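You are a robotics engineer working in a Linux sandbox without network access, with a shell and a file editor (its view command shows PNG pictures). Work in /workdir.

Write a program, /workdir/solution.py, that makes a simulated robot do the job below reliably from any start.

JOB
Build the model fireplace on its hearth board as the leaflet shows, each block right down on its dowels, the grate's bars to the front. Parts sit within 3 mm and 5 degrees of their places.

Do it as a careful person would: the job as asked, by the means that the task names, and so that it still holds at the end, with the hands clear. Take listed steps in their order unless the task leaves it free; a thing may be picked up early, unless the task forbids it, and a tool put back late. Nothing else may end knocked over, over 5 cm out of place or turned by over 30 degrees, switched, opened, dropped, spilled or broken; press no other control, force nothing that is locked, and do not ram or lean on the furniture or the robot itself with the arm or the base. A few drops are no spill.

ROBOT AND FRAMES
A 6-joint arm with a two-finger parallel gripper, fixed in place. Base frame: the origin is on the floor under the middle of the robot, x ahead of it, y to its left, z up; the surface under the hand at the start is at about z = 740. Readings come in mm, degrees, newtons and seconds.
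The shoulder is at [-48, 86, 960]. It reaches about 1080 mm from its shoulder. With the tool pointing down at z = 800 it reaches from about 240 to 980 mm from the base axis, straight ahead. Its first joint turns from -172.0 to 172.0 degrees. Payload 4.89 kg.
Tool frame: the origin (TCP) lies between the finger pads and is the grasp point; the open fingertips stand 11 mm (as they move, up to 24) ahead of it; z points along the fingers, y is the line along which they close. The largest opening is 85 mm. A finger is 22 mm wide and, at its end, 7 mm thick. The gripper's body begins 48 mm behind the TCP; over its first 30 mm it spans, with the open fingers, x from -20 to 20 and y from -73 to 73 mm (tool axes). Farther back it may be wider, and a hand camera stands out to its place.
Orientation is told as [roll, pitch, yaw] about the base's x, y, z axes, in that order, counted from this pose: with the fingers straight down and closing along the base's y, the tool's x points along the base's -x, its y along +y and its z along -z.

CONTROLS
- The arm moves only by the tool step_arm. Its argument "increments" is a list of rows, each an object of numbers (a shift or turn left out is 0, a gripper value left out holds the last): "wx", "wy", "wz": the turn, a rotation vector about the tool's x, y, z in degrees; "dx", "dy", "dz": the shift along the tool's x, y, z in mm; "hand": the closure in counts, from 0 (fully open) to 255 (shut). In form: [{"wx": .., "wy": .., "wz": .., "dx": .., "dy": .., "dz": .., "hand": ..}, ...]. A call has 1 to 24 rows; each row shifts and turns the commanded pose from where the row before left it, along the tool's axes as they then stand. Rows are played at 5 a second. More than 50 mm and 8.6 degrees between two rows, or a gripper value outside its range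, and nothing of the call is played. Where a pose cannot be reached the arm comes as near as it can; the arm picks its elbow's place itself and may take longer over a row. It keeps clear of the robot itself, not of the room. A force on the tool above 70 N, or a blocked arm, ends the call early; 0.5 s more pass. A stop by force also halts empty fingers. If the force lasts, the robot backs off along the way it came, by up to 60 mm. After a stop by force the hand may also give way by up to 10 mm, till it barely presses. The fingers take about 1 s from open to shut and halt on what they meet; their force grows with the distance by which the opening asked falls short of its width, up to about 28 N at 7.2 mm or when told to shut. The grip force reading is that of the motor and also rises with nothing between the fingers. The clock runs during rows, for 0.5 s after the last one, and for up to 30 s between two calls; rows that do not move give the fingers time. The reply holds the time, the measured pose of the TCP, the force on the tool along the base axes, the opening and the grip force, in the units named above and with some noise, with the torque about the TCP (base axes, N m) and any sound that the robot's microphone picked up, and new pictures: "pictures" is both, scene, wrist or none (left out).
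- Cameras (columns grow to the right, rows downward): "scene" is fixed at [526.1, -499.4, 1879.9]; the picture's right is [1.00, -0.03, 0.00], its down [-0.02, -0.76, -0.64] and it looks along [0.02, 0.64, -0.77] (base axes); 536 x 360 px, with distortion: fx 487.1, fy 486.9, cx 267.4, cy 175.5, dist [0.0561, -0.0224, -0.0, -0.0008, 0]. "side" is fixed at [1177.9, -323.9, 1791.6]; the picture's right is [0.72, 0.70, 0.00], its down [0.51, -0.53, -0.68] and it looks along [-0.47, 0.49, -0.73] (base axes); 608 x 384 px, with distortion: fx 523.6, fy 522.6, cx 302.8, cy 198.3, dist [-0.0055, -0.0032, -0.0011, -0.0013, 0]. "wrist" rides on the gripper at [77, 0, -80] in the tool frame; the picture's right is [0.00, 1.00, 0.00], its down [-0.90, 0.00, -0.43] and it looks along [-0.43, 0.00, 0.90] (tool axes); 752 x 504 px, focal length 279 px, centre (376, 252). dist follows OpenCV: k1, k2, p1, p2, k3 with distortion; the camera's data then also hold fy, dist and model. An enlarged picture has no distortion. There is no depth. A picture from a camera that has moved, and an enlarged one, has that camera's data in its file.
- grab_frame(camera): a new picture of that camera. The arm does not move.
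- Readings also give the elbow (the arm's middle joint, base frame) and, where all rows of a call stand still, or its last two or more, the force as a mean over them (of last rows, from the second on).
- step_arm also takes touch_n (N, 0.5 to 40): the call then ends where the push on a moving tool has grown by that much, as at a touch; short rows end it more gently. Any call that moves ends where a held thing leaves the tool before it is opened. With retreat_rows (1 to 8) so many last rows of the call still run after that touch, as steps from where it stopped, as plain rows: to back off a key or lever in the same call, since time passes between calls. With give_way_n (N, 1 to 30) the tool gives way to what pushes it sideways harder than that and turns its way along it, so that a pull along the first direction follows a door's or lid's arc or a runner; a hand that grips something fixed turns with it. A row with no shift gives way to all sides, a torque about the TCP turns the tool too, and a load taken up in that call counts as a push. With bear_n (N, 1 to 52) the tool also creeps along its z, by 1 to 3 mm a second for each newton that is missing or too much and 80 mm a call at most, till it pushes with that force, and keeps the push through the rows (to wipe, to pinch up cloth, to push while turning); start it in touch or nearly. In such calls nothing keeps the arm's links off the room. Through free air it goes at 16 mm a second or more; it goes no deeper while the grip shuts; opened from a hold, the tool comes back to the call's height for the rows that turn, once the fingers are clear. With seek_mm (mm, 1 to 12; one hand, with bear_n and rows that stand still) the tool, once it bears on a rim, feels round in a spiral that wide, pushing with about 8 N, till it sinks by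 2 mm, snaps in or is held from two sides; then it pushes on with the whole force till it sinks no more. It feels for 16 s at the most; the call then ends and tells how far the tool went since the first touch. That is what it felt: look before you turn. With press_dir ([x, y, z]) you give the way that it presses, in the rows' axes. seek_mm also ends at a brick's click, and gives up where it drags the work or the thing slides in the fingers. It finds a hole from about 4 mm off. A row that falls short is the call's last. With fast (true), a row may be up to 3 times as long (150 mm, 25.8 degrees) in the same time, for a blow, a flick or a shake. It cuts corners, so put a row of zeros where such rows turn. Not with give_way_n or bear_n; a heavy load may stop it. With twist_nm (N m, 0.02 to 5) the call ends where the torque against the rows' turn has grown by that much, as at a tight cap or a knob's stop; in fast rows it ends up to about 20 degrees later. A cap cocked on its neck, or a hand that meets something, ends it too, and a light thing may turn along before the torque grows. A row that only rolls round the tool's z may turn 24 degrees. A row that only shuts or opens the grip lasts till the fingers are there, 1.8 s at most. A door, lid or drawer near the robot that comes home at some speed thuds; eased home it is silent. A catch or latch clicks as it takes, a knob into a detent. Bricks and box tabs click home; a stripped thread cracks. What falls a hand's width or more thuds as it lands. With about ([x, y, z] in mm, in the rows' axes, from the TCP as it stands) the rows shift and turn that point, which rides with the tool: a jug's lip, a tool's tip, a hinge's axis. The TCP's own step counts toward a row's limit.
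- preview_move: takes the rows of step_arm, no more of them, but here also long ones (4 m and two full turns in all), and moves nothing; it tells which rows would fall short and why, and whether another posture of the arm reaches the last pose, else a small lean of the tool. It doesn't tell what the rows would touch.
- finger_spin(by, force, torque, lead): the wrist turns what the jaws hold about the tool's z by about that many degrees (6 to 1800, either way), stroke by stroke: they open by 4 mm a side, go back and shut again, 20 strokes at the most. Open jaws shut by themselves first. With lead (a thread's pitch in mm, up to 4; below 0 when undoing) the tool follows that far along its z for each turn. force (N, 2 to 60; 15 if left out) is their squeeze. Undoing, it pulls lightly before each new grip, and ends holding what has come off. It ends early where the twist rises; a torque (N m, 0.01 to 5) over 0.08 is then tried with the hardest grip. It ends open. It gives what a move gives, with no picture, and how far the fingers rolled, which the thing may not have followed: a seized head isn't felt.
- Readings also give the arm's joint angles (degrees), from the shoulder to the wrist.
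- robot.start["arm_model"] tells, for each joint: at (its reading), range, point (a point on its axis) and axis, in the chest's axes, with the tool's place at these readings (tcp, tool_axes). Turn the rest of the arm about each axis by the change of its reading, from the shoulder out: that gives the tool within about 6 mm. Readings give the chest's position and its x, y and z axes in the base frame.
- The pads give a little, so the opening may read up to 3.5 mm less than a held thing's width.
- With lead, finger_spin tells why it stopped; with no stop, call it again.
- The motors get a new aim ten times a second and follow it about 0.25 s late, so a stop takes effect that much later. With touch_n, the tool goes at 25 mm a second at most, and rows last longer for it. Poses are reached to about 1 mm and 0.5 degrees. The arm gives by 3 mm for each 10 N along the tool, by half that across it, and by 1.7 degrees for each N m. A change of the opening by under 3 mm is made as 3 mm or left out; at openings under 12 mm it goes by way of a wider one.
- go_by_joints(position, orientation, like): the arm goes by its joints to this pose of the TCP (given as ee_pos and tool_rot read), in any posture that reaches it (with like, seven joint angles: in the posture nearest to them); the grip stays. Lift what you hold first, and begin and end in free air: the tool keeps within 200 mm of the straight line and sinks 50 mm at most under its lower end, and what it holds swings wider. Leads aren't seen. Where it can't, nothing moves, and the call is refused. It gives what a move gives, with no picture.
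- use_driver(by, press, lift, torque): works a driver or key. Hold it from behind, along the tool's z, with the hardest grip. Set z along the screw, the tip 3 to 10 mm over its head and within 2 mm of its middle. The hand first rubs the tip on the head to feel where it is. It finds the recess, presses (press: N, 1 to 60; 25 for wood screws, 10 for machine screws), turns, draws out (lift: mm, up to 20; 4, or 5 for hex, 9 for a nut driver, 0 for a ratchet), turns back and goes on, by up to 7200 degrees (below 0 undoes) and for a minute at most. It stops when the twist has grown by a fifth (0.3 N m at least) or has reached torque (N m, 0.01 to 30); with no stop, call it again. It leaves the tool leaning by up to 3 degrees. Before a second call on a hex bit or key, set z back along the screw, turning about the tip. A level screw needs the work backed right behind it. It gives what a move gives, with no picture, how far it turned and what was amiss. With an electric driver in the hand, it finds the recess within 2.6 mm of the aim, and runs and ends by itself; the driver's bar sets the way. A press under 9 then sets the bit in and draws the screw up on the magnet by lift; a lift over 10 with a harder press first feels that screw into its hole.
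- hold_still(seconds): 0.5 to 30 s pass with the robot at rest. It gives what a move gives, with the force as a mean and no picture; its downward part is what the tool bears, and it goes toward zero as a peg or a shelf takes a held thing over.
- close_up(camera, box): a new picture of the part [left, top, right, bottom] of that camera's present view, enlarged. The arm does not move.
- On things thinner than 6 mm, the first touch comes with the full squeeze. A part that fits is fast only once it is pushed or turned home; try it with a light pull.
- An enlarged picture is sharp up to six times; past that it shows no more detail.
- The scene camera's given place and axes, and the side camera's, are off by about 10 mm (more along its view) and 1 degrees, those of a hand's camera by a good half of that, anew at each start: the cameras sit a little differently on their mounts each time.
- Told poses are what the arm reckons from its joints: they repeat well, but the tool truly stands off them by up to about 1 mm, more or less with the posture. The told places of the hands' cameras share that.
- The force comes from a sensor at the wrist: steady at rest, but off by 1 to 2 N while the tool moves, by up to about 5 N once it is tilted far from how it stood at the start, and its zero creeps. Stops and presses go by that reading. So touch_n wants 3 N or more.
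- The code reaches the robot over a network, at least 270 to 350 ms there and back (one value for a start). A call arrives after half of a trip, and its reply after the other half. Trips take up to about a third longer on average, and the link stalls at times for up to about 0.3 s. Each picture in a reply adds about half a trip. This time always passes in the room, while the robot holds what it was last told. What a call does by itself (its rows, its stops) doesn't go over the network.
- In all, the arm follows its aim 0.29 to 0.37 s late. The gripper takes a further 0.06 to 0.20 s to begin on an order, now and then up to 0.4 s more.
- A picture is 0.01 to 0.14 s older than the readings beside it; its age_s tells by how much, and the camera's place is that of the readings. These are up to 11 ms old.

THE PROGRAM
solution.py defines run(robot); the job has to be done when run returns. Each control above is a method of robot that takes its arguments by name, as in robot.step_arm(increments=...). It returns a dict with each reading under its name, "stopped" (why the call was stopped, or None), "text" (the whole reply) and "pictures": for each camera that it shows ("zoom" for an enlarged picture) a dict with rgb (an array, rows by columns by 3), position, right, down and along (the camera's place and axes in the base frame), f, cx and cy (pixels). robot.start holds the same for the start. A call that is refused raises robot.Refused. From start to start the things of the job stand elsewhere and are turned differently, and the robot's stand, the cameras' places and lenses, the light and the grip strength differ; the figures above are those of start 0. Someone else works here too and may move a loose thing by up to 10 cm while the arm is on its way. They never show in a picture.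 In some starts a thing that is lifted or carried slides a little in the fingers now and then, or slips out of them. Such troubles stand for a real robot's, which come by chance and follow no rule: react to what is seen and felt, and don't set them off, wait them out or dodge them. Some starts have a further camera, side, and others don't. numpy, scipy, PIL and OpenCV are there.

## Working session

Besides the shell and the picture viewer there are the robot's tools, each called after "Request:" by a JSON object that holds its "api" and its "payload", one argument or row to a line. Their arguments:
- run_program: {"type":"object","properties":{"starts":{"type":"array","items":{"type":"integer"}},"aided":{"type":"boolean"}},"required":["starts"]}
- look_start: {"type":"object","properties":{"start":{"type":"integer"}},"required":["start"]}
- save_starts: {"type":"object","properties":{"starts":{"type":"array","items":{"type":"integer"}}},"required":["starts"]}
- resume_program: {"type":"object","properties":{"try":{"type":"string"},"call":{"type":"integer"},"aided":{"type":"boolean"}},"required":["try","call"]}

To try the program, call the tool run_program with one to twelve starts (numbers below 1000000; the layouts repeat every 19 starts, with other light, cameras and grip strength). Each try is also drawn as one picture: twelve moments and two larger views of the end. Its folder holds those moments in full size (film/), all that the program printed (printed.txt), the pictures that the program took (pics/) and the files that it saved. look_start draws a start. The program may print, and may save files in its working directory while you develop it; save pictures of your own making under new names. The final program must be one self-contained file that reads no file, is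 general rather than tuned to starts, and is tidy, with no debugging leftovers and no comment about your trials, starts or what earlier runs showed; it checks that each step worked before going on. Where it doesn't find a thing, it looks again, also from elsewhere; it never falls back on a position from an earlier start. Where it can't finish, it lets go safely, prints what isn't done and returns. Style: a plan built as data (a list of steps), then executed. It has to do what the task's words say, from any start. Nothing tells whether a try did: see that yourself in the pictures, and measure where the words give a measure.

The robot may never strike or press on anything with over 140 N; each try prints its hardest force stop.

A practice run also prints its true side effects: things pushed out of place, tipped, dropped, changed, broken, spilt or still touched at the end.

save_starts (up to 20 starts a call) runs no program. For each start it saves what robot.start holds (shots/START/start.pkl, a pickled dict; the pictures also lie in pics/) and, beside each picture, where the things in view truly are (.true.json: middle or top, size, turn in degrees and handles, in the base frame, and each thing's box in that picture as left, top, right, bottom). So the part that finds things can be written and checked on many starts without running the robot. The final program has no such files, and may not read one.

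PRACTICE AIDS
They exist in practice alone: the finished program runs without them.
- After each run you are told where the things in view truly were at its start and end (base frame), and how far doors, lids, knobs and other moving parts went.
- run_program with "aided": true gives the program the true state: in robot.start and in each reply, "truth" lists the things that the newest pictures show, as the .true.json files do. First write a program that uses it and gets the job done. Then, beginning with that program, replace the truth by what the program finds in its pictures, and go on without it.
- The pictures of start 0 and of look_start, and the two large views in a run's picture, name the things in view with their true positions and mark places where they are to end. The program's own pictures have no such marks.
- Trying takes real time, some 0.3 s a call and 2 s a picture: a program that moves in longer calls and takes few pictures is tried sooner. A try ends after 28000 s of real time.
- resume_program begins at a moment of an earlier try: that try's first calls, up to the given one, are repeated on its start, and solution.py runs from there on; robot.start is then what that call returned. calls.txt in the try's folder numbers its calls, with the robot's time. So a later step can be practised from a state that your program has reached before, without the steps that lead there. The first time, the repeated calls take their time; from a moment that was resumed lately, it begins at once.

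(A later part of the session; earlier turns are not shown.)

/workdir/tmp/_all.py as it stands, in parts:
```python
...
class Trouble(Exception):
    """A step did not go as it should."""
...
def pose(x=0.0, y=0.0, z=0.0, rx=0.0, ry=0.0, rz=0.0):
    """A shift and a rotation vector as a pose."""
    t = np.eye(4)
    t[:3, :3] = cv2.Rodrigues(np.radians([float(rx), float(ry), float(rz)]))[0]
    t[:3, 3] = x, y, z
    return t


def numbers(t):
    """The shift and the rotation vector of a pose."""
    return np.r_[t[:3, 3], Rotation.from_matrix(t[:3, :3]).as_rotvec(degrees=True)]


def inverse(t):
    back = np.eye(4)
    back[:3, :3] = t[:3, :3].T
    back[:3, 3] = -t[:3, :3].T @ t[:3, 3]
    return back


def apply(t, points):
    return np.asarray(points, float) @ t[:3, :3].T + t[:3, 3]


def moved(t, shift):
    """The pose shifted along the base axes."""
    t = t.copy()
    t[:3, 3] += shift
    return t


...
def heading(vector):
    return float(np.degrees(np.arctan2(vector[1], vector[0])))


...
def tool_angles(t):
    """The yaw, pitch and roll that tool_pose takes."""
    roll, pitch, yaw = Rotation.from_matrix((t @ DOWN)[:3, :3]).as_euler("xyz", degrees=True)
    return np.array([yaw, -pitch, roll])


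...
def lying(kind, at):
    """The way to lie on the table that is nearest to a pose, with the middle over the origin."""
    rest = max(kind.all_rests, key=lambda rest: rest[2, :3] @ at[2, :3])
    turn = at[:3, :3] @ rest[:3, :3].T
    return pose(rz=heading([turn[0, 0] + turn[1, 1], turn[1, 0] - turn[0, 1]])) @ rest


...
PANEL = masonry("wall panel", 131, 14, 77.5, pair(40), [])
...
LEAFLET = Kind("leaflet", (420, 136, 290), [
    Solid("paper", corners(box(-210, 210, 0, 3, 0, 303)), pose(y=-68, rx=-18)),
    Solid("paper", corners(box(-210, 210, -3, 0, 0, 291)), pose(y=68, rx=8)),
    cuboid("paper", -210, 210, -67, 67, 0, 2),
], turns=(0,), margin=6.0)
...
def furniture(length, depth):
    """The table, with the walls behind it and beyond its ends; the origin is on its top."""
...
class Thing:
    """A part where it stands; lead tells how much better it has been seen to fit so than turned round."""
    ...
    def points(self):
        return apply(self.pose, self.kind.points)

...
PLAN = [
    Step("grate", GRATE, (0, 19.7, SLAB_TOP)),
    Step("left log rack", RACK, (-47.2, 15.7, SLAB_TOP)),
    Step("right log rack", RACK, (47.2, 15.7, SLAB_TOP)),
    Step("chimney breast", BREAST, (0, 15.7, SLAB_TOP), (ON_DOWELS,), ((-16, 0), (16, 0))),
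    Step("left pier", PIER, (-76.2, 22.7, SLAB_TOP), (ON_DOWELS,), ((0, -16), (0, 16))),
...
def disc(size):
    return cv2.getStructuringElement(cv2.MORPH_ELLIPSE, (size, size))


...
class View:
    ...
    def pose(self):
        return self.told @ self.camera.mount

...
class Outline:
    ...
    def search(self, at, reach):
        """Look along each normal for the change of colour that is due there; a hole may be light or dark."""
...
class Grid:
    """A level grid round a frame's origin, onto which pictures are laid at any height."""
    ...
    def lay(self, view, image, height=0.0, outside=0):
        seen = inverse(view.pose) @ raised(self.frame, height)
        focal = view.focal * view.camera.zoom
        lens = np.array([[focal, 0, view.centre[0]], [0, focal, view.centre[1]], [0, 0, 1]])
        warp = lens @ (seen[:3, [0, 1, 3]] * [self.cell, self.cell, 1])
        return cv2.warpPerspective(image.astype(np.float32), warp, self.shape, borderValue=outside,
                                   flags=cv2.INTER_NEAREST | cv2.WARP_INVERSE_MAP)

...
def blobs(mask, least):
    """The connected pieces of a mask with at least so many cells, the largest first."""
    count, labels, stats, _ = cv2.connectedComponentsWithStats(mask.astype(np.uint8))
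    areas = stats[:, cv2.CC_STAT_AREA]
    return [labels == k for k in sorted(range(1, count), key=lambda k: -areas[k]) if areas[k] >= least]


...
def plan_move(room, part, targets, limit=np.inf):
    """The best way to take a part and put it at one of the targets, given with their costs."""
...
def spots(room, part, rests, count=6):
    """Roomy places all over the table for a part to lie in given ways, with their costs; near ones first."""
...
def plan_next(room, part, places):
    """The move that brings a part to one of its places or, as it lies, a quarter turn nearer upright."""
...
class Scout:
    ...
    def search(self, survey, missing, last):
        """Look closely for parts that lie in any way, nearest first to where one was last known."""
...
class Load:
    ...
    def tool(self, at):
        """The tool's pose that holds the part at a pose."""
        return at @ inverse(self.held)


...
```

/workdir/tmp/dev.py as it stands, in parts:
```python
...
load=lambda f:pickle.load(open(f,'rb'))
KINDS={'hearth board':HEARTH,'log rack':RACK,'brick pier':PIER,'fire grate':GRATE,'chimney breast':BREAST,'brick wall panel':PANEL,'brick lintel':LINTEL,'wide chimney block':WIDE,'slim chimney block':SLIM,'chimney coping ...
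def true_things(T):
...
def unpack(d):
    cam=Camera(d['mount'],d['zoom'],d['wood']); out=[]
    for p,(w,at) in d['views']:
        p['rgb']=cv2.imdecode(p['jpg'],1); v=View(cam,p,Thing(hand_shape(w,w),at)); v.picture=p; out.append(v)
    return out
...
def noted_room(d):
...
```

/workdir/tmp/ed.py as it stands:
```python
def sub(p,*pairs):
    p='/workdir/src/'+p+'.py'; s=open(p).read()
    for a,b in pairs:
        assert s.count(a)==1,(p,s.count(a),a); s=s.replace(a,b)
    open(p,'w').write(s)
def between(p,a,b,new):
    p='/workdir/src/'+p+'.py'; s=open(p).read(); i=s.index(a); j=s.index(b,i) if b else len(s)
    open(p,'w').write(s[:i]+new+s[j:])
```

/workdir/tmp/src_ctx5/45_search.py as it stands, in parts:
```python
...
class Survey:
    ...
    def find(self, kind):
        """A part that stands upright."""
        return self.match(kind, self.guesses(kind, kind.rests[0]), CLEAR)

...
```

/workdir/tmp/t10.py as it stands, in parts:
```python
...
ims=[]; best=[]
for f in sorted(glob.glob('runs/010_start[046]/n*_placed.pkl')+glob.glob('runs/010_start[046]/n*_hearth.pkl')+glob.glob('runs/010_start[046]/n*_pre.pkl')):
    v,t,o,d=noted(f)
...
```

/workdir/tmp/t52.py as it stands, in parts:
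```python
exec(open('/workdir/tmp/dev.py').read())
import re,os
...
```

View /workdir/tmp/o.png

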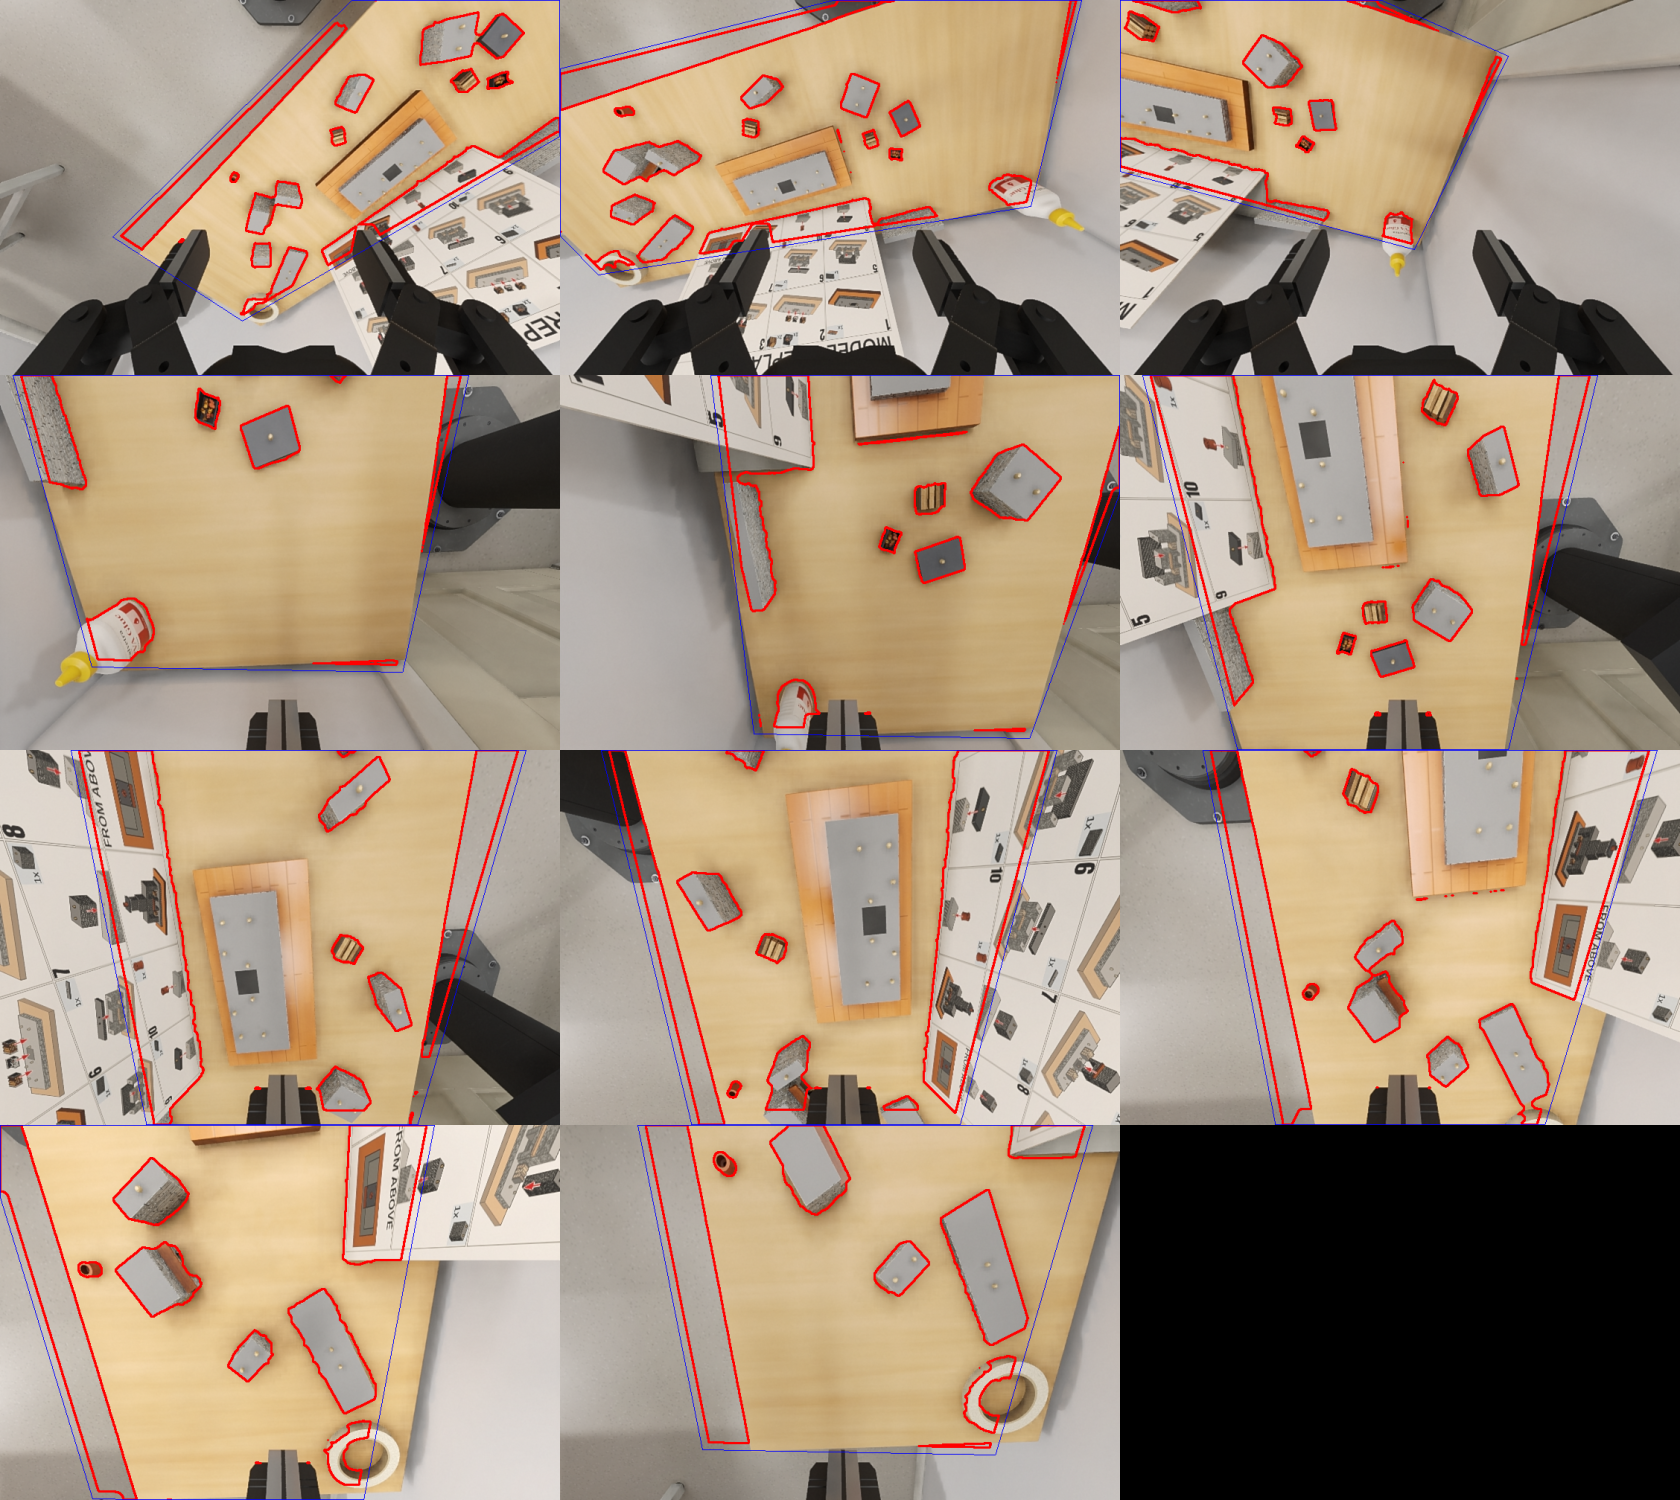

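```bash
cd /workdir && python3 - <<'EOF'
import sys; sys.path.insert(0,'/workdir/tmp')
from ed import *
between('45_search','def find_table','def ground','''def straightness(points):
    """How well level points line up along the x axis, or across it."""
    counts = [np.bincount(np.int32(values - values.min())) for values in points.T[:2]]
    return sum(np.square(np.convolve(count, np.hanning(13))).sum() for count in counts)


def find_table(views, height):
    """The table and the walls round it, from the straight edges of the wood that the views show."""
    grid = Grid(pose(400, 0, height), 2400, 2400, 4.0)
    votes = sum(grid.lay(view, view.bare_table) for view in views)
    pieces = blobs(cv2.morphologyEx(np.uint8(votes > 0), cv2.MORPH_OPEN, disc(21)), 1500)
    if not pieces:
        raise Trouble("the table is not in sight")
    rows, columns = np.nonzero(cv2.morphologyEx(np.uint8(np.any(pieces, axis=0)), cv2.MORPH_GRADIENT, disc(3)))
    rim = apply(grid.frame, np.c_[columns, rows, 0 * rows] * grid.cell)
    turn = max(np.arange(0, 90, 0.1), key=lambda turn: straightness(apply(pose(rz=-turn), rim)))
    frames = []
    for frame in (pose(rz=turn + quarter) for quarter in range(0, 360, 90)):
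        low, high = np.percentile(apply(inverse(frame), rim), [0.5, 99.5], axis=0)
        frames.append((frame @ pose(*(low + high) / 2), high - low - grid.cell))
    at, size = max(frames, key=lambda f: (f[1][0] > f[1][1], f[0][:3, 1] @ f[0][:3, 3]))
    return [Thing(kind, at) for kind in furniture(*size[:2])]


''')
EOF
cat > tmp/t55.py <<'EOF'
exec(open('/workdir/tmp/rooms.py').read())
import re
fs=sorted(glob.glob('runs/02[1267]_*/n003_survey.pkl'),key=lambda f:int(re.search(r'start(\d+)',f)[1])%19)
for f in fs:
    d=load(f); vs=unpack(d); room=noted_room(d); old=room.table; t0=time.time()
    new,_=find_table(vs[3:],old.pose[2,3]); w,_=find_table(vs[:3],740)
    S=lambda t:'%6.1f %4.0fx%3.0f back %4.0f left %4.0f'%(heading(t.pose[:,0]),*t.kind.size[:2],pose(rz=-45)[:3,1]@apply(t.pose,[0,t.kind.size[1]/2,0]),pose(rz=-45)[:3,0]@apply(t.pose,[-t.kind.size[0]/2,0,0]))
    print(int(re.search(r'start(\d+)',f)[1])%19,f[5:16],'old',S(old),'| new',S(new),'| wide',S(w),'%.1fs'%(time.time()-t0))
EOF
python3 tmp/t55.py
```

```text
0 027_start57 old  -45.0 1200x474 back  933 left -480 | new  -45.0 1198x468 back  929 left -479 | wide  -45.4 1195x431 back  886 left -478 0.2s
0 022_start19 old  -45.0 1200x474 back  930 left -480 | new  -45.0 1198x471 back  929 left -479 | wide  -45.5 1199x439 back  888 left -479 0.2s
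0 026_start38 old  -45.0 1200x471 back  930 left -480 | new  -45.0 1198x468 back  929 left -479 | wide  -45.4 1199x426 back  877 left -479 0.2s
1 027_start58 old  -48.8 1218x485 back  805 left -286 | new  -44.8 1199x492 back  831 left -278 | wide  -45.0 1198x480 back  830 left -278 0.2s
1 026_start39 old  -45.6 1204x475 back  827 left -281 | new  -44.9 1198x474 back  830 left -278 | wide  -45.0 1198x469 back  827 left -278 0.2s
1 021_start20 old  -45.0 1200x474 back  831 left -279 | new  -45.0 1198x471 back  830 left -278 | wide  -45.1 1198x468 back  826 left -278 0.2s
2 026_start40 old  -45.0 1203x476 back  831 left -333 | new  -44.8 1201x474 back  831 left -332 | wide  -45.1 1195x471 back  826 left -329 0.2s
2 022_start21 old  -45.0 1200x476 back  831 left -330 | new  -44.8 1199x472 back  831 left -329 | wide  -45.2 1198x470 back  828 left -329 0.2s
3 027_start60 old  -45.0 1200x474 back 1032 left -330 | new  -45.0 1195x471 back 1030 left -329 | wide  -45.3 1199x481 back 1025 left -331 0.2s
3 022_start41 old  -45.0 1200x471 back 1029 left -330 | new  -44.9 1198x469 back 1028 left -329 | wide  -45.2 1199x481 back 1026 left -329 0.2s
3 021_start22 old  -45.0 1200x471 back 1029 left -330 | new  -45.0 1198x468 back 1028 left -329 | wide  -45.2 1199x481 back 1026 left -329 0.2s
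4 026_start42 old  -45.0 1203x471 back  879 left -432 | new  -45.0 1198x468 back  878 left -431 | wide  -45.2 1198x470 back  876 left -430 0.2s
5 021_start24 old  -45.0 1198x471 back  831 left -381 | new  -45.0 1195x468 back  830 left -380 | wide  -44.9 1195x467 back  828 left -380 0.2s
5 026_start43 old  -45.0 1203x482 back  831 left -381 | new  -44.7 1201x477 back  832 left -381 | wide  -45.0 1198x471 back  824 left -380 0.2s
6 021_start25 old  -45.0 1200x474 back  831 left -480 | new  -44.9 1198x470 back  830 left -479 | wide  -45.0 1099x471 back  830 left -479 0.2s
6 026_start44 old  -45.0 1200x474 back  831 left -480 | new  -44.9 1196x472 back  830 left -479 | wide  -45.0 1099x471 back  830 left -479 0.2s
7 027_start45 old  -45.3 1201x473 back 1030 left -331 | new  -45.1 1195x469 back 1030 left -329 | wide  -45.3 1196x479 back 1023 left -329 0.2s
7 022_start26 old  -45.0 1200x471 back 1029 left -330 | new  -45.0 1195x468 back 1028 left -329 | wide  -45.3 1196x478 back 1023 left -329 0.2s
8 026_start46 old  -45.0 1200x474 back  882 left -330 | new  -44.9 1198x471 back  881 left -329 | wide  -45.1 1196x471 back  877 left -329 0.2s
9 027_start47 old  -45.0 1200x474 back  933 left -480 | new  -45.0 1198x471 back  931 left -479 | wide  -45.4 1196x474 back  926 left -478 0.2s
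9 021_start28 old  -45.0 1200x471 back  930 left -480 | new  -45.0 1198x468 back  929 left -479 | wide  -45.5 1198x471 back  922 left -478 0.2s
11 027_start49 old  -45.0 1200x476 back  882 left -282 | new  -44.8 1198x474 back  882 left -281 | wide  -45.0 1198x474 back  880 left -281 0.2s
11 022_start30 old  -45.0 1200x474 back  879 left -279 | new  -45.0 1198x471 back  878 left -278 | wide  -45.2 1198x470 back  876 left -278 0.2s
13 022_start32 old  -45.0 1203x476 back  981 left -432 | new  -44.9 1198x473 back  980 left -428 | wide  -45.4 1199x483 back  981 left -430 0.2s
13 027_start51 old  -45.0 1203x476 back  981 left -432 | new  -44.9 1201x471 back  980 left -431 | wide  -45.4 1202x484 back  981 left -431 0.2s
14 026_start52 old  -45.0 1200x476 back  933 left -282 | new  -44.9 1196x471 back  929 left -281 | wide  -45.4 1198x481 back  931 left -281 0.2s
14 022_start33 old  -45.0 1200x474 back  930 left -279 | new  -44.9 1198x470 back  929 left -278 | wide  -45.4 1198x476 back  929 left -279 0.2s
14 027_start71 old  -45.0 1200x471 back  930 left -279 | new  -45.0 1195x468 back  929 left -278 | wide  -45.4 1196x475 back  929 left -278 0.2s
15 021_start34 old  -45.0 1200x474 back  882 left -282 | new  -45.0 1198x471 back  880 left -281 | wide  -45.2 1196x473 back  879 left -278 0.2s
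16 021_start35 old  -45.0 1200x471 back  930 left -330 | new  -45.0 1195x468 back  929 left -329 | wide  -45.3 1199x474 back  928 left -329 0.2s
17 021_start36 old  -45.0 1200x471 back  981 left -480 | new  -45.0 1198x468 back  979 left -479 | wide  -45.4 1198x479 back  979 left -478 0.2s
18 022_start37 old  -45.5 1199x472 back  977 left -331 | new  -45.0 1195x471 back  979 left -329 | wide  -45.0 1195x474 back  974 left -329 0.2s
```

```bash
cd /workdir && python3 - <<'EOF'
import sys; sys.path.insert(0,'/workdir/tmp')
from ed import *
between('45_search','def straightness','def ground','''def crowding(values):
    """How many of some lengths lie near each mm, counted from the least."""
    return np.convolve(np.bincount(np.int32(values - values.min())), np.hanning(13), "same")


def find_table(views, height):
    """The table and the walls round it, from the straight edges of the wood that the views show."""
    grid = Grid(pose(400, 0, height), 2400, 2400, 4.0)
    votes = sum(grid.lay(view, view.bare_table) for view in views)
    pieces = blobs(cv2.morphologyEx(np.uint8(votes > 0), cv2.MORPH_OPEN, disc(21)), 1500)
    if not pieces:
        raise Trouble("the table is not in sight")
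    rows, columns = np.nonzero(cv2.morphologyEx(np.uint8(np.any(pieces, axis=0)), cv2.MORPH_GRADIENT, disc(3)))
    rim = apply(grid.frame, np.c_[columns, rows, 0 * rows] * grid.cell)
    turn = max(np.arange(0, 90, 0.1), key=lambda turn: sum(
        np.square(crowding(values)).sum() for values in apply(pose(rz=-turn), rim).T[:2]))
    fits = []
    for frame in (pose(z=height, rz=turn + quarter) for quarter in range(0, 360, 90)):
        low, high = np.transpose([[side * (min(side * values) + crowding(side * values)[:40].argmax())
                                   for side in (1, -1)] for values in apply(inverse(frame), rim).T[:2]])
        fits.append((frame @ pose(*(low + high) / 2), high - low))
    at, size = max(fits, key=lambda f: (f[1][0] > f[1][1], f[0][:3, 1] @ f[0][:3, 3]))
    return [Thing(kind, at) for kind in furniture(*size)]


''')
EOF
python3 tmp/t55.py | cut -c1-16,60-200
```

```text
0 027_start57 ol  -45.0 1200x469 back  930 left -480 | wide  -45.4 1196x432 back  888 left -478 0.2s
0 022_start19 ol  -44.9 1201x472 back  930 left -480 | wide  -45.5 1197x435 back  890 left -479 0.2s
0 026_start38 ol  -45.2 1199x468 back  928 left -479 | wide  -45.4 1200x392 back  848 left -479 0.2s
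1 027_start58 ol  -44.8 1199x473 back  831 left -279 | wide  -45.0 1199x472 back  831 left -279 0.2s
1 026_start39 ol  -44.9 1199x472 back  830 left -279 | wide  -44.8 1199x472 back  831 left -279 0.2s
1 021_start20 ol  -44.8 1199x473 back  831 left -279 | wide  -45.1 1199x470 back  828 left -279 0.2s
2 026_start40 ol  -44.9 1201x472 back  830 left -331 | wide  -45.1 1198x470 back  827 left -330 0.2s
2 022_start21 ol  -44.8 1199x472 back  831 left -330 | wide  -45.2 1199x472 back  830 left -329 0.3s
3 027_start60 ol  -44.8 1197x471 back 1031 left -330 | wide  -45.4 1197x476 back 1025 left -330 0.2s
3 022_start41 ol  -44.9 1198x469 back 1029 left -329 | wide  -45.2 1197x480 back 1028 left -329 0.2s
3 021_start22 ol  -44.8 1199x470 back 1029 left -330 | wide  -45.4 1199x475 back 1025 left -330 0.2s
4 026_start42 ol  -45.1 1198x470 back  878 left -430 | wide  -45.2 1198x471 back  877 left -429 0.2s
5 021_start24 ol  -44.8 1196x471 back  831 left -381 | wide  -44.9 1197x470 back  830 left -381 0.2s
5 026_start43 ol  -44.7 1201x473 back  832 left -381 | wide  -45.0 1199x469 back  827 left -380 0.2s
6 021_start25 ol  -44.9 1201x469 back  830 left -480 | wide  -44.9 1073x469 back  829 left -480 0.2s
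6 026_start44 ol  -45.1 1199x470 back  830 left -480 | wide  -44.9 1066x470 back  830 left -480 0.2s
7 027_start45 ol  -45.1 1197x469 back 1030 left -329 | wide  -45.4 1196x476 back 1025 left -330 0.2s
7 022_start26 ol  -45.2 1198x468 back 1027 left -329 | wide  -45.4 1198x475 back 1024 left -330 0.2s
8 026_start46 ol  -44.9 1199x470 back  880 left -329 | wide  -45.1 1198x471 back  880 left -330 0.2s
9 027_start47 ol  -44.8 1199x469 back  929 left -480 | wide  -45.4 1197x470 back  926 left -479 0.2s
9 021_start28 ol  -45.2 1199x471 back  930 left -479 | wide  -45.5 1197x468 back  924 left -479 0.2s
11 027_start49 ow  -44.8 1198x471 back  881 left -280 | wide  -45.2 1197x472 back  879 left -280 0.2s
11 022_start30 ow  -44.9 1198x470 back  877 left -279 | wide  -45.3 1199x469 back  875 left -279 0.2s
13 022_start32 ow  -44.9 1199x471 back  980 left -429 | wide  -45.4 1198x477 back  979 left -429 0.2s
13 027_start51 ow  -44.9 1198x470 back  980 left -430 | wide  -45.4 1199x477 back  980 left -430 0.2s
14 026_start52 ow  -44.9 1198x470 back  930 left -282 | wide  -45.4 1198x471 back  927 left -282 0.2s
14 022_start33 ow  -45.1 1200x469 back  929 left -279 | wide  -45.4 1198x471 back  927 left -279 0.2s
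14 027_start71 ow  -44.9 1198x468 back  929 left -279 | wide  -45.4 1197x470 back  927 left -279 0.2s
15 021_start34 ow  -45.0 1199x470 back  880 left -281 | wide  -45.2 1198x473 back  880 left -279 0.2s
16 021_start35 ow  -45.1 1198x470 back  929 left -330 | wide  -45.3 1199x472 back  928 left -330 0.2s
17 021_start36 ow  -44.8 1199x470 back  980 left -480 | wide  -45.4 1198x475 back  979 left -478 0.2s
18 022_start37 ow  -44.9 1198x470 back  980 left -330 | wide  -45.4 1197x472 back  974 left -330 0.2s
```

```bash
cd /workdir && cat > tmp/t56.py <<'EOF'
exec(open('/workdir/tmp/rooms.py').read())
for f,f3 in [('runs/027_start58/n238_survey.pkl','runs/027_start58/n003_survey.pkl'),('runs/027_start47/n093_pre.pkl','runs/027_start47/n003_survey.pkl')]:
    d=load(f); room=noted_room(d); d3=load(f3)
    room.table,room.walls=find_table(unpack(d3)[3:],room.hearth.pose[2,3])
    room.fixtures=[t for t in room.fixtures if t.kind is LEAFLET]
    panel=[t for t in room.loose if t.kind is PANEL][0]; print(numbers(inverse(room.table.pose)@panel.pose),[numbers(inverse(room.table.pose)@t.pose) for t in room.fixtures])
    places=[(0.,room.hearth.pose@pose(*PLAN[6].place,rz=t)) for t in (0,180)]; P=panel.pose.copy()
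    for dy in (0,3,6,10,15):
        panel.pose=moved(P,room.table.pose[:3,1]*dy); t0=time.time(); m=plan_next(room,panel,places); kind='direct'
        if not m: m=plan_move(room,panel,spots(room,panel,[lying(PANEL,panel.pose)],2)); kind='shift'
        print(dy,kind,m and (round(m.cost,1),tool_angles(m.grasp.tool),m.grasp.tool[:3,3],m.grasp.lean),'%.1fs'%(time.time()-t0))
EOF
python3 tmp/t56.py; grep "== wall" runs/027_start47/log.txt runs/026_start39/log.txt
```

```text
[-279.07  192.07    0.      0.      0.      2.99] []
0 direct (np.float64(6.5), array([ 0., -0.,  0.]), array([-48.  ,  -0.  ,  75.73]), -11) 2.9s
3 direct (np.float64(6.9), array([ 0., -0.,  0.]), array([-48.  ,  -0.  ,  75.73]), -11) 2.9s
6 direct (np.float64(8.5), array([ 0., -0.,  0.]), array([-48.  ,  -0.  ,  75.73]), -11) 4.2s
10 shift (np.float64(13.6), array([ 0., 45., -0.]), array([-73.14,  -0.  ,  76.41]), -11) 10.5s
15 shift None 10.4s
[-284.24  193.15    0.      0.      0.    176.74] [array([  8.54, 147.68,   0.24,   0.  ,   0.  ,   1.3 ])]
0 shift (np.float64(7.4), array([180.,  -0.,   0.]), array([ 0.  ,  0.  , 75.73]), -11) 7.3s
3 shift None 8.3s
6 shift None 8.2s
10 shift None 7.9s
15 shift None 7.9s
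runs/027_start47/log.txt: 91 c237 == wall panel 1.00 [180.0, -0.0, 0.0, 48.0, -0.0, 75.7, 46.5, 113.5, 0.0, 0.0, 10.0] 
runs/026_start39/log.txt: 91 c211 == wall panel 1.00 [180.0, -0.0, 0.0, -48.0, -0.0, 75.7, 46.5, 113.5, 0.0, 0.0, 10.0] 
```

```bash
cd /workdir && ls runs/027_start58 | grep -v pkl | head; sed -n 232,237p runs/027_start58/calls.txt | cut -c1-600; grep -l "fell short" runs/*/log.txt; sed -n '/== wall panel/,/TROUBLE/p' runs/027_start51/log.txt | grep -v settle | cut -c1-150 | head -36
```

```text
calls.txt
film
film.png
log.txt
pics
printed.txt
solution.py
232 758.5 s step_arm
233 758.9 s close_up
234 765.7 s step_arm
235 767.7 s step_arm
236 768.0 s close_up
237 770.4 s step_arm
runs/027_start58/log.txt
 90 c226 == wall panel 1.00 [180.0, -0.0, 0.0, 48.0, 0.0, 75.7, 43.0, 113.5, 0.0, 0.0, 10.0] 
 91 c229 lookout    0.00 [] 
 92 c232 pre        0.76 [-0.8, -0.4, 0.0, 0.0, 0.0, 0.1, 20.0] true-est(tool) [0.6, -0.1, 0.1] yaw -1 tilt 0
 93 c235 grip       -0.10 [0.3, 0.1, -0.7, 0.1, -0.1, -0.1] 
 94 c236 gripped    0.00 [] true-est(tool) [0.7, -0.0, 0.1] yaw -0 tilt 0
 95 c239 held       0.80 [0.0, 0.0, 0.0, 0.0, 0.0, 0.0] true-est(tool) [0.7, 0.0, 0.3] yaw -0 tilt 0
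 96 c240 hearth     0.62 [-0.1, -0.0, 0.0, 0.0, 0.0, 0.3] true-est(tool) [-0.1, 0.4, 0.4] yaw 0 tilt 0
 99 c245 push       3.00 [77.8, 0.0, 1.6, 78.0] 
100 c246 held       0.84 [0.0, 0.0, 0.0, 0.0, 0.0, 0.0] true-est(tool) [0.5, -0.3, 0.9] yaw 0 tilt 0
102 c250 push       3.00 [77.1, -0.5, 1.6, 77.7] 
103 c251 held       0.83 [0.0, 0.0, 0.0, 0.0, 0.0, 0.0] true-est(tool) [0.1, -0.4, 0.2] yaw 0 tilt 0
109 c259 push       3.00 [77.0, 0.5, 1.6, 77.3] 
110 c260 held       0.84 [0.0, 0.0, 0.0, 0.0, 0.0, 0.0] true-est(tool) [-0.1, 0.0, 0.1] yaw 0 tilt 0
113 c265 push       3.00 [77.2, -1.0, 1.6, 77.5] 
114 c266 held       0.85 [0.0, 0.0, 0.0, 0.0, 0.0, 0.0] true-est(tool) [0.3, 0.1, 0.3] yaw -0 tilt 0
122 c276 push       3.00 [77.6, 1.0, 1.6, 77.7] 
123 c277 held       0.84 [0.0, 0.0, 0.0, 0.0, 0.0, 0.0] true-est(tool) [0.0, 0.2, 0.7] yaw 0 tilt 0
127 c283 push       3.00 [76.8, -1.5, 1.6, 77.4] 
128 c284 held       0.84 [0.0, 0.0, 0.0, 0.0, 0.0, 0.0] true-est(tool) [-0.2, -0.1, -0.1] yaw 0 tilt 0
130 c288 push       3.00 [77.7, 1.5, 1.6, 78.0] 
131 c289 held       0.84 [0.0, 0.0, 0.0, 0.0, 0.0, 0.0] true-est(tool) [0.5, -0.3, -0.2] yaw -0 tilt 0
135 c295 push       3.00 [77.1, -2.0, 1.6, 77.4] 
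136 c296 held       0.83 [0.0, 0.0, 0.0, 0.0, 0.0, 0.0] true-est(tool) [-0.2, -0.1, 0.2] yaw 0 tilt 0
138 c300 push       3.00 [77.8, 2.0, 1.6, 78.1] 
139 c301 held       0.86 [0.0, 0.0, 0.0, 0.0, 0.0, 0.0] true-est(tool) [-0.1, -0.1, -0.1] yaw -0 tilt 0
142 c306 push       3.00 [76.6, -2.5, 1.6, 77.3] 
143 c307 held       0.85 [0.0, 0.0, 0.0, 0.0, 0.0, 0.0] true-est(tool) [0.3, -0.1, -0.3] yaw 0 tilt 1
149 c315 push       3.00 [77.8, 2.5, 1.6, 78.3] 
150 c316 held       0.85 [0.0, 0.0, 0.0, 0.0, 0.0, 0.0] true-est(tool) [-0.2, 0.4, -0.1] yaw 0 tilt 0
153 c321 push       3.00 [77.4, -3.0, 1.6, 77.4] 
154 c322 held       0.84 [0.0, 0.0, 0.0, 0.0, 0.0, 0.0] true-est(tool) [0.6, 0.4, 0.5] yaw 0 tilt 0
158 c328 push       3.00 [77.8, 3.0, 1.6, 78.1] 
159 c329 held       0.85 [0.0, 0.0, 0.0, 0.0, 0.0, 0.0] true-est(tool) [-0.4, -0.1, -0.1] yaw 0 tilt 0
160 c330 TROUBLE the wall panel does not go down into its place 0.00 [] 
167 c367 == wall panel 1.00 [180.0, -0.0, 0.0, 48.0, 0.0, 75.7, 43.0, 113.5, 0.0, 0.0, 10.0] 
168 c369 lookout    152.00 [152.0] 
```

```bash
cd /workdir && cat > tmp/t57.py <<'EOF'
exec(open('/workdir/tmp/dev.py').read())
import re
for r in sorted(glob.glob('runs/02[267]_*')):
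    L=open(r+'/log.txt').read()
    m=re.search(r'(\d+) c\d+ == wall panel',L)
    if not m: continue
    seg=L[m.start():]; seg=seg[:seg.find('== lintel')]
    tries=len(re.findall(r'push +[34].00 \[7\d',seg))
    fs=[f for f in sorted(glob.glob(r+'/n*_hearth.pkl')) if int(re.search(r'/n(\d+)_',f)[1])>int(m[1])]
    if not fs: continue
    T=load(fs[0])['truth']; h=[t for t in T if t['name']=='hearth board'][0]; H=pose(*h['centre'],rz=h['yaw'])
    P=sorted([(apply(inverse(H),t['centre']),(t['yaw']-h['yaw']+90)%180-90) for t in T if t['name']=='brick pier'],key=lambda p:p[0][0])
    inner=[[p[0]-np.radians(y)*d for d in (14,26.5)] for p,y in P]
    print(r[5:],tries,[(np.round(p[:2],1).tolist(),round(y,1)) for p,y in P],'window %.2f'%(min(inner[1])-max(inner[0])-151))
EOF
python3 tmp/t57.py
```

```text
022_start19 28 [([-76.0, 22.5], 0.0), ([75.4, 22.7], 0.0)] window 0.35
022_start21 0 [([-76.0, 21.1], 1.0), ([76.1, 22.0], 0.0)] window 1.31
022_start26 0 [([-75.5, 22.2], 0.0), ([76.0, 21.7], -1.0)] window 0.80
022_start30 3 [([-76.5, 23.0], 0.0), ([74.8, 22.0], 0.0)] window 0.34
022_start32 1 [([-75.2, 23.4], 0.0), ([76.5, 22.1], 0.0)] window 0.72
022_start33 0 [([-75.9, 22.7], 0.0), ([76.0, 22.2], 0.0)] window 0.92
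022_start37 2 [([-75.6, 22.5], 0.0), ([76.5, 23.5], 0.0)] window 1.16
022_start41 3 [([-76.6, 21.7], 0.0), ([75.7, 22.2], 1.0)] window 0.85
026_start38 1 [([-76.7, 23.3], 0.0), ([76.1, 22.0], 0.0)] window 1.74
026_start39 2 [([-76.7, 22.4], 0.0), ([75.5, 22.2], 0.0)] window 1.23
026_start40 4 [([-76.7, 21.8], 0.0), ([75.4, 22.7], 0.0)] window 1.07
026_start42 1 [([-75.2, 23.4], -1.0), ([76.5, 22.1], -1.0)] window 0.50
026_start43 1 [([-75.7, 21.7], 1.0), ([75.9, 22.8], 0.0)] window 0.85
026_start44 2 [([-76.3, 23.2], 0.0), ([75.8, 22.8], 0.0)] window 1.11
026_start46 1 [([-75.9, 22.9], 0.0), ([75.8, 23.1], 0.0)] window 0.61
026_start52 6 [([-75.9, 22.7], 0.0), ([76.0, 22.2], 0.0)] window 0.92
027_start45 1 [([-75.6, 23.7], -1.0), ([76.7, 22.4], 0.0)] window 0.84
027_start47 1 [([-76.8, 22.7], 0.0), ([75.3, 23.2], 0.0)] window 1.04
027_start49 1 [([-77.3, 22.3], 0.0), ([75.6, 22.6], 0.0)] window 1.90
027_start51 14 [([-76.0, 23.9], 0.0), ([75.7, 22.7], -1.0)] window 0.97
027_start57 1 [([-76.0, 22.5], 0.0), ([76.1, 22.0], 0.0)] window 1.04
027_start60 3 [([-76.2, 22.6], 0.0), ([76.1, 23.1], 0.0)] window 1.31
027_start71 2 [([-75.9, 22.7], 0.0), ([76.0, 22.2], 0.0)] window 0.92
```

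```bash
cd /workdir && ls && cat build.sh && wc -l src/*.py
```

```text
__pycache__
build.sh
pics
runs
shots
solution.py
src
start0
tmp
#!/bin/sh
# with a dev file: keep the note lines; without: the final program
if [ -n "$1" ]; then cat src/[0-9]*.py "$@" > solution.py
else cat src/[0-9]*.py | grep -Ev '^\s*note(_sure)?\(' > solution.py; fi
python3 -m py_compile solution.py
    23 src/00_head.py
   151 src/10_geom.py
   261 src/20_parts.py
   189 src/30_arm.py
   352 src/40_vision.py
   291 src/45_search.py
   319 src/50_room.py
   182 src/60_scout.py
   355 src/70_build.py
  2123 total
```

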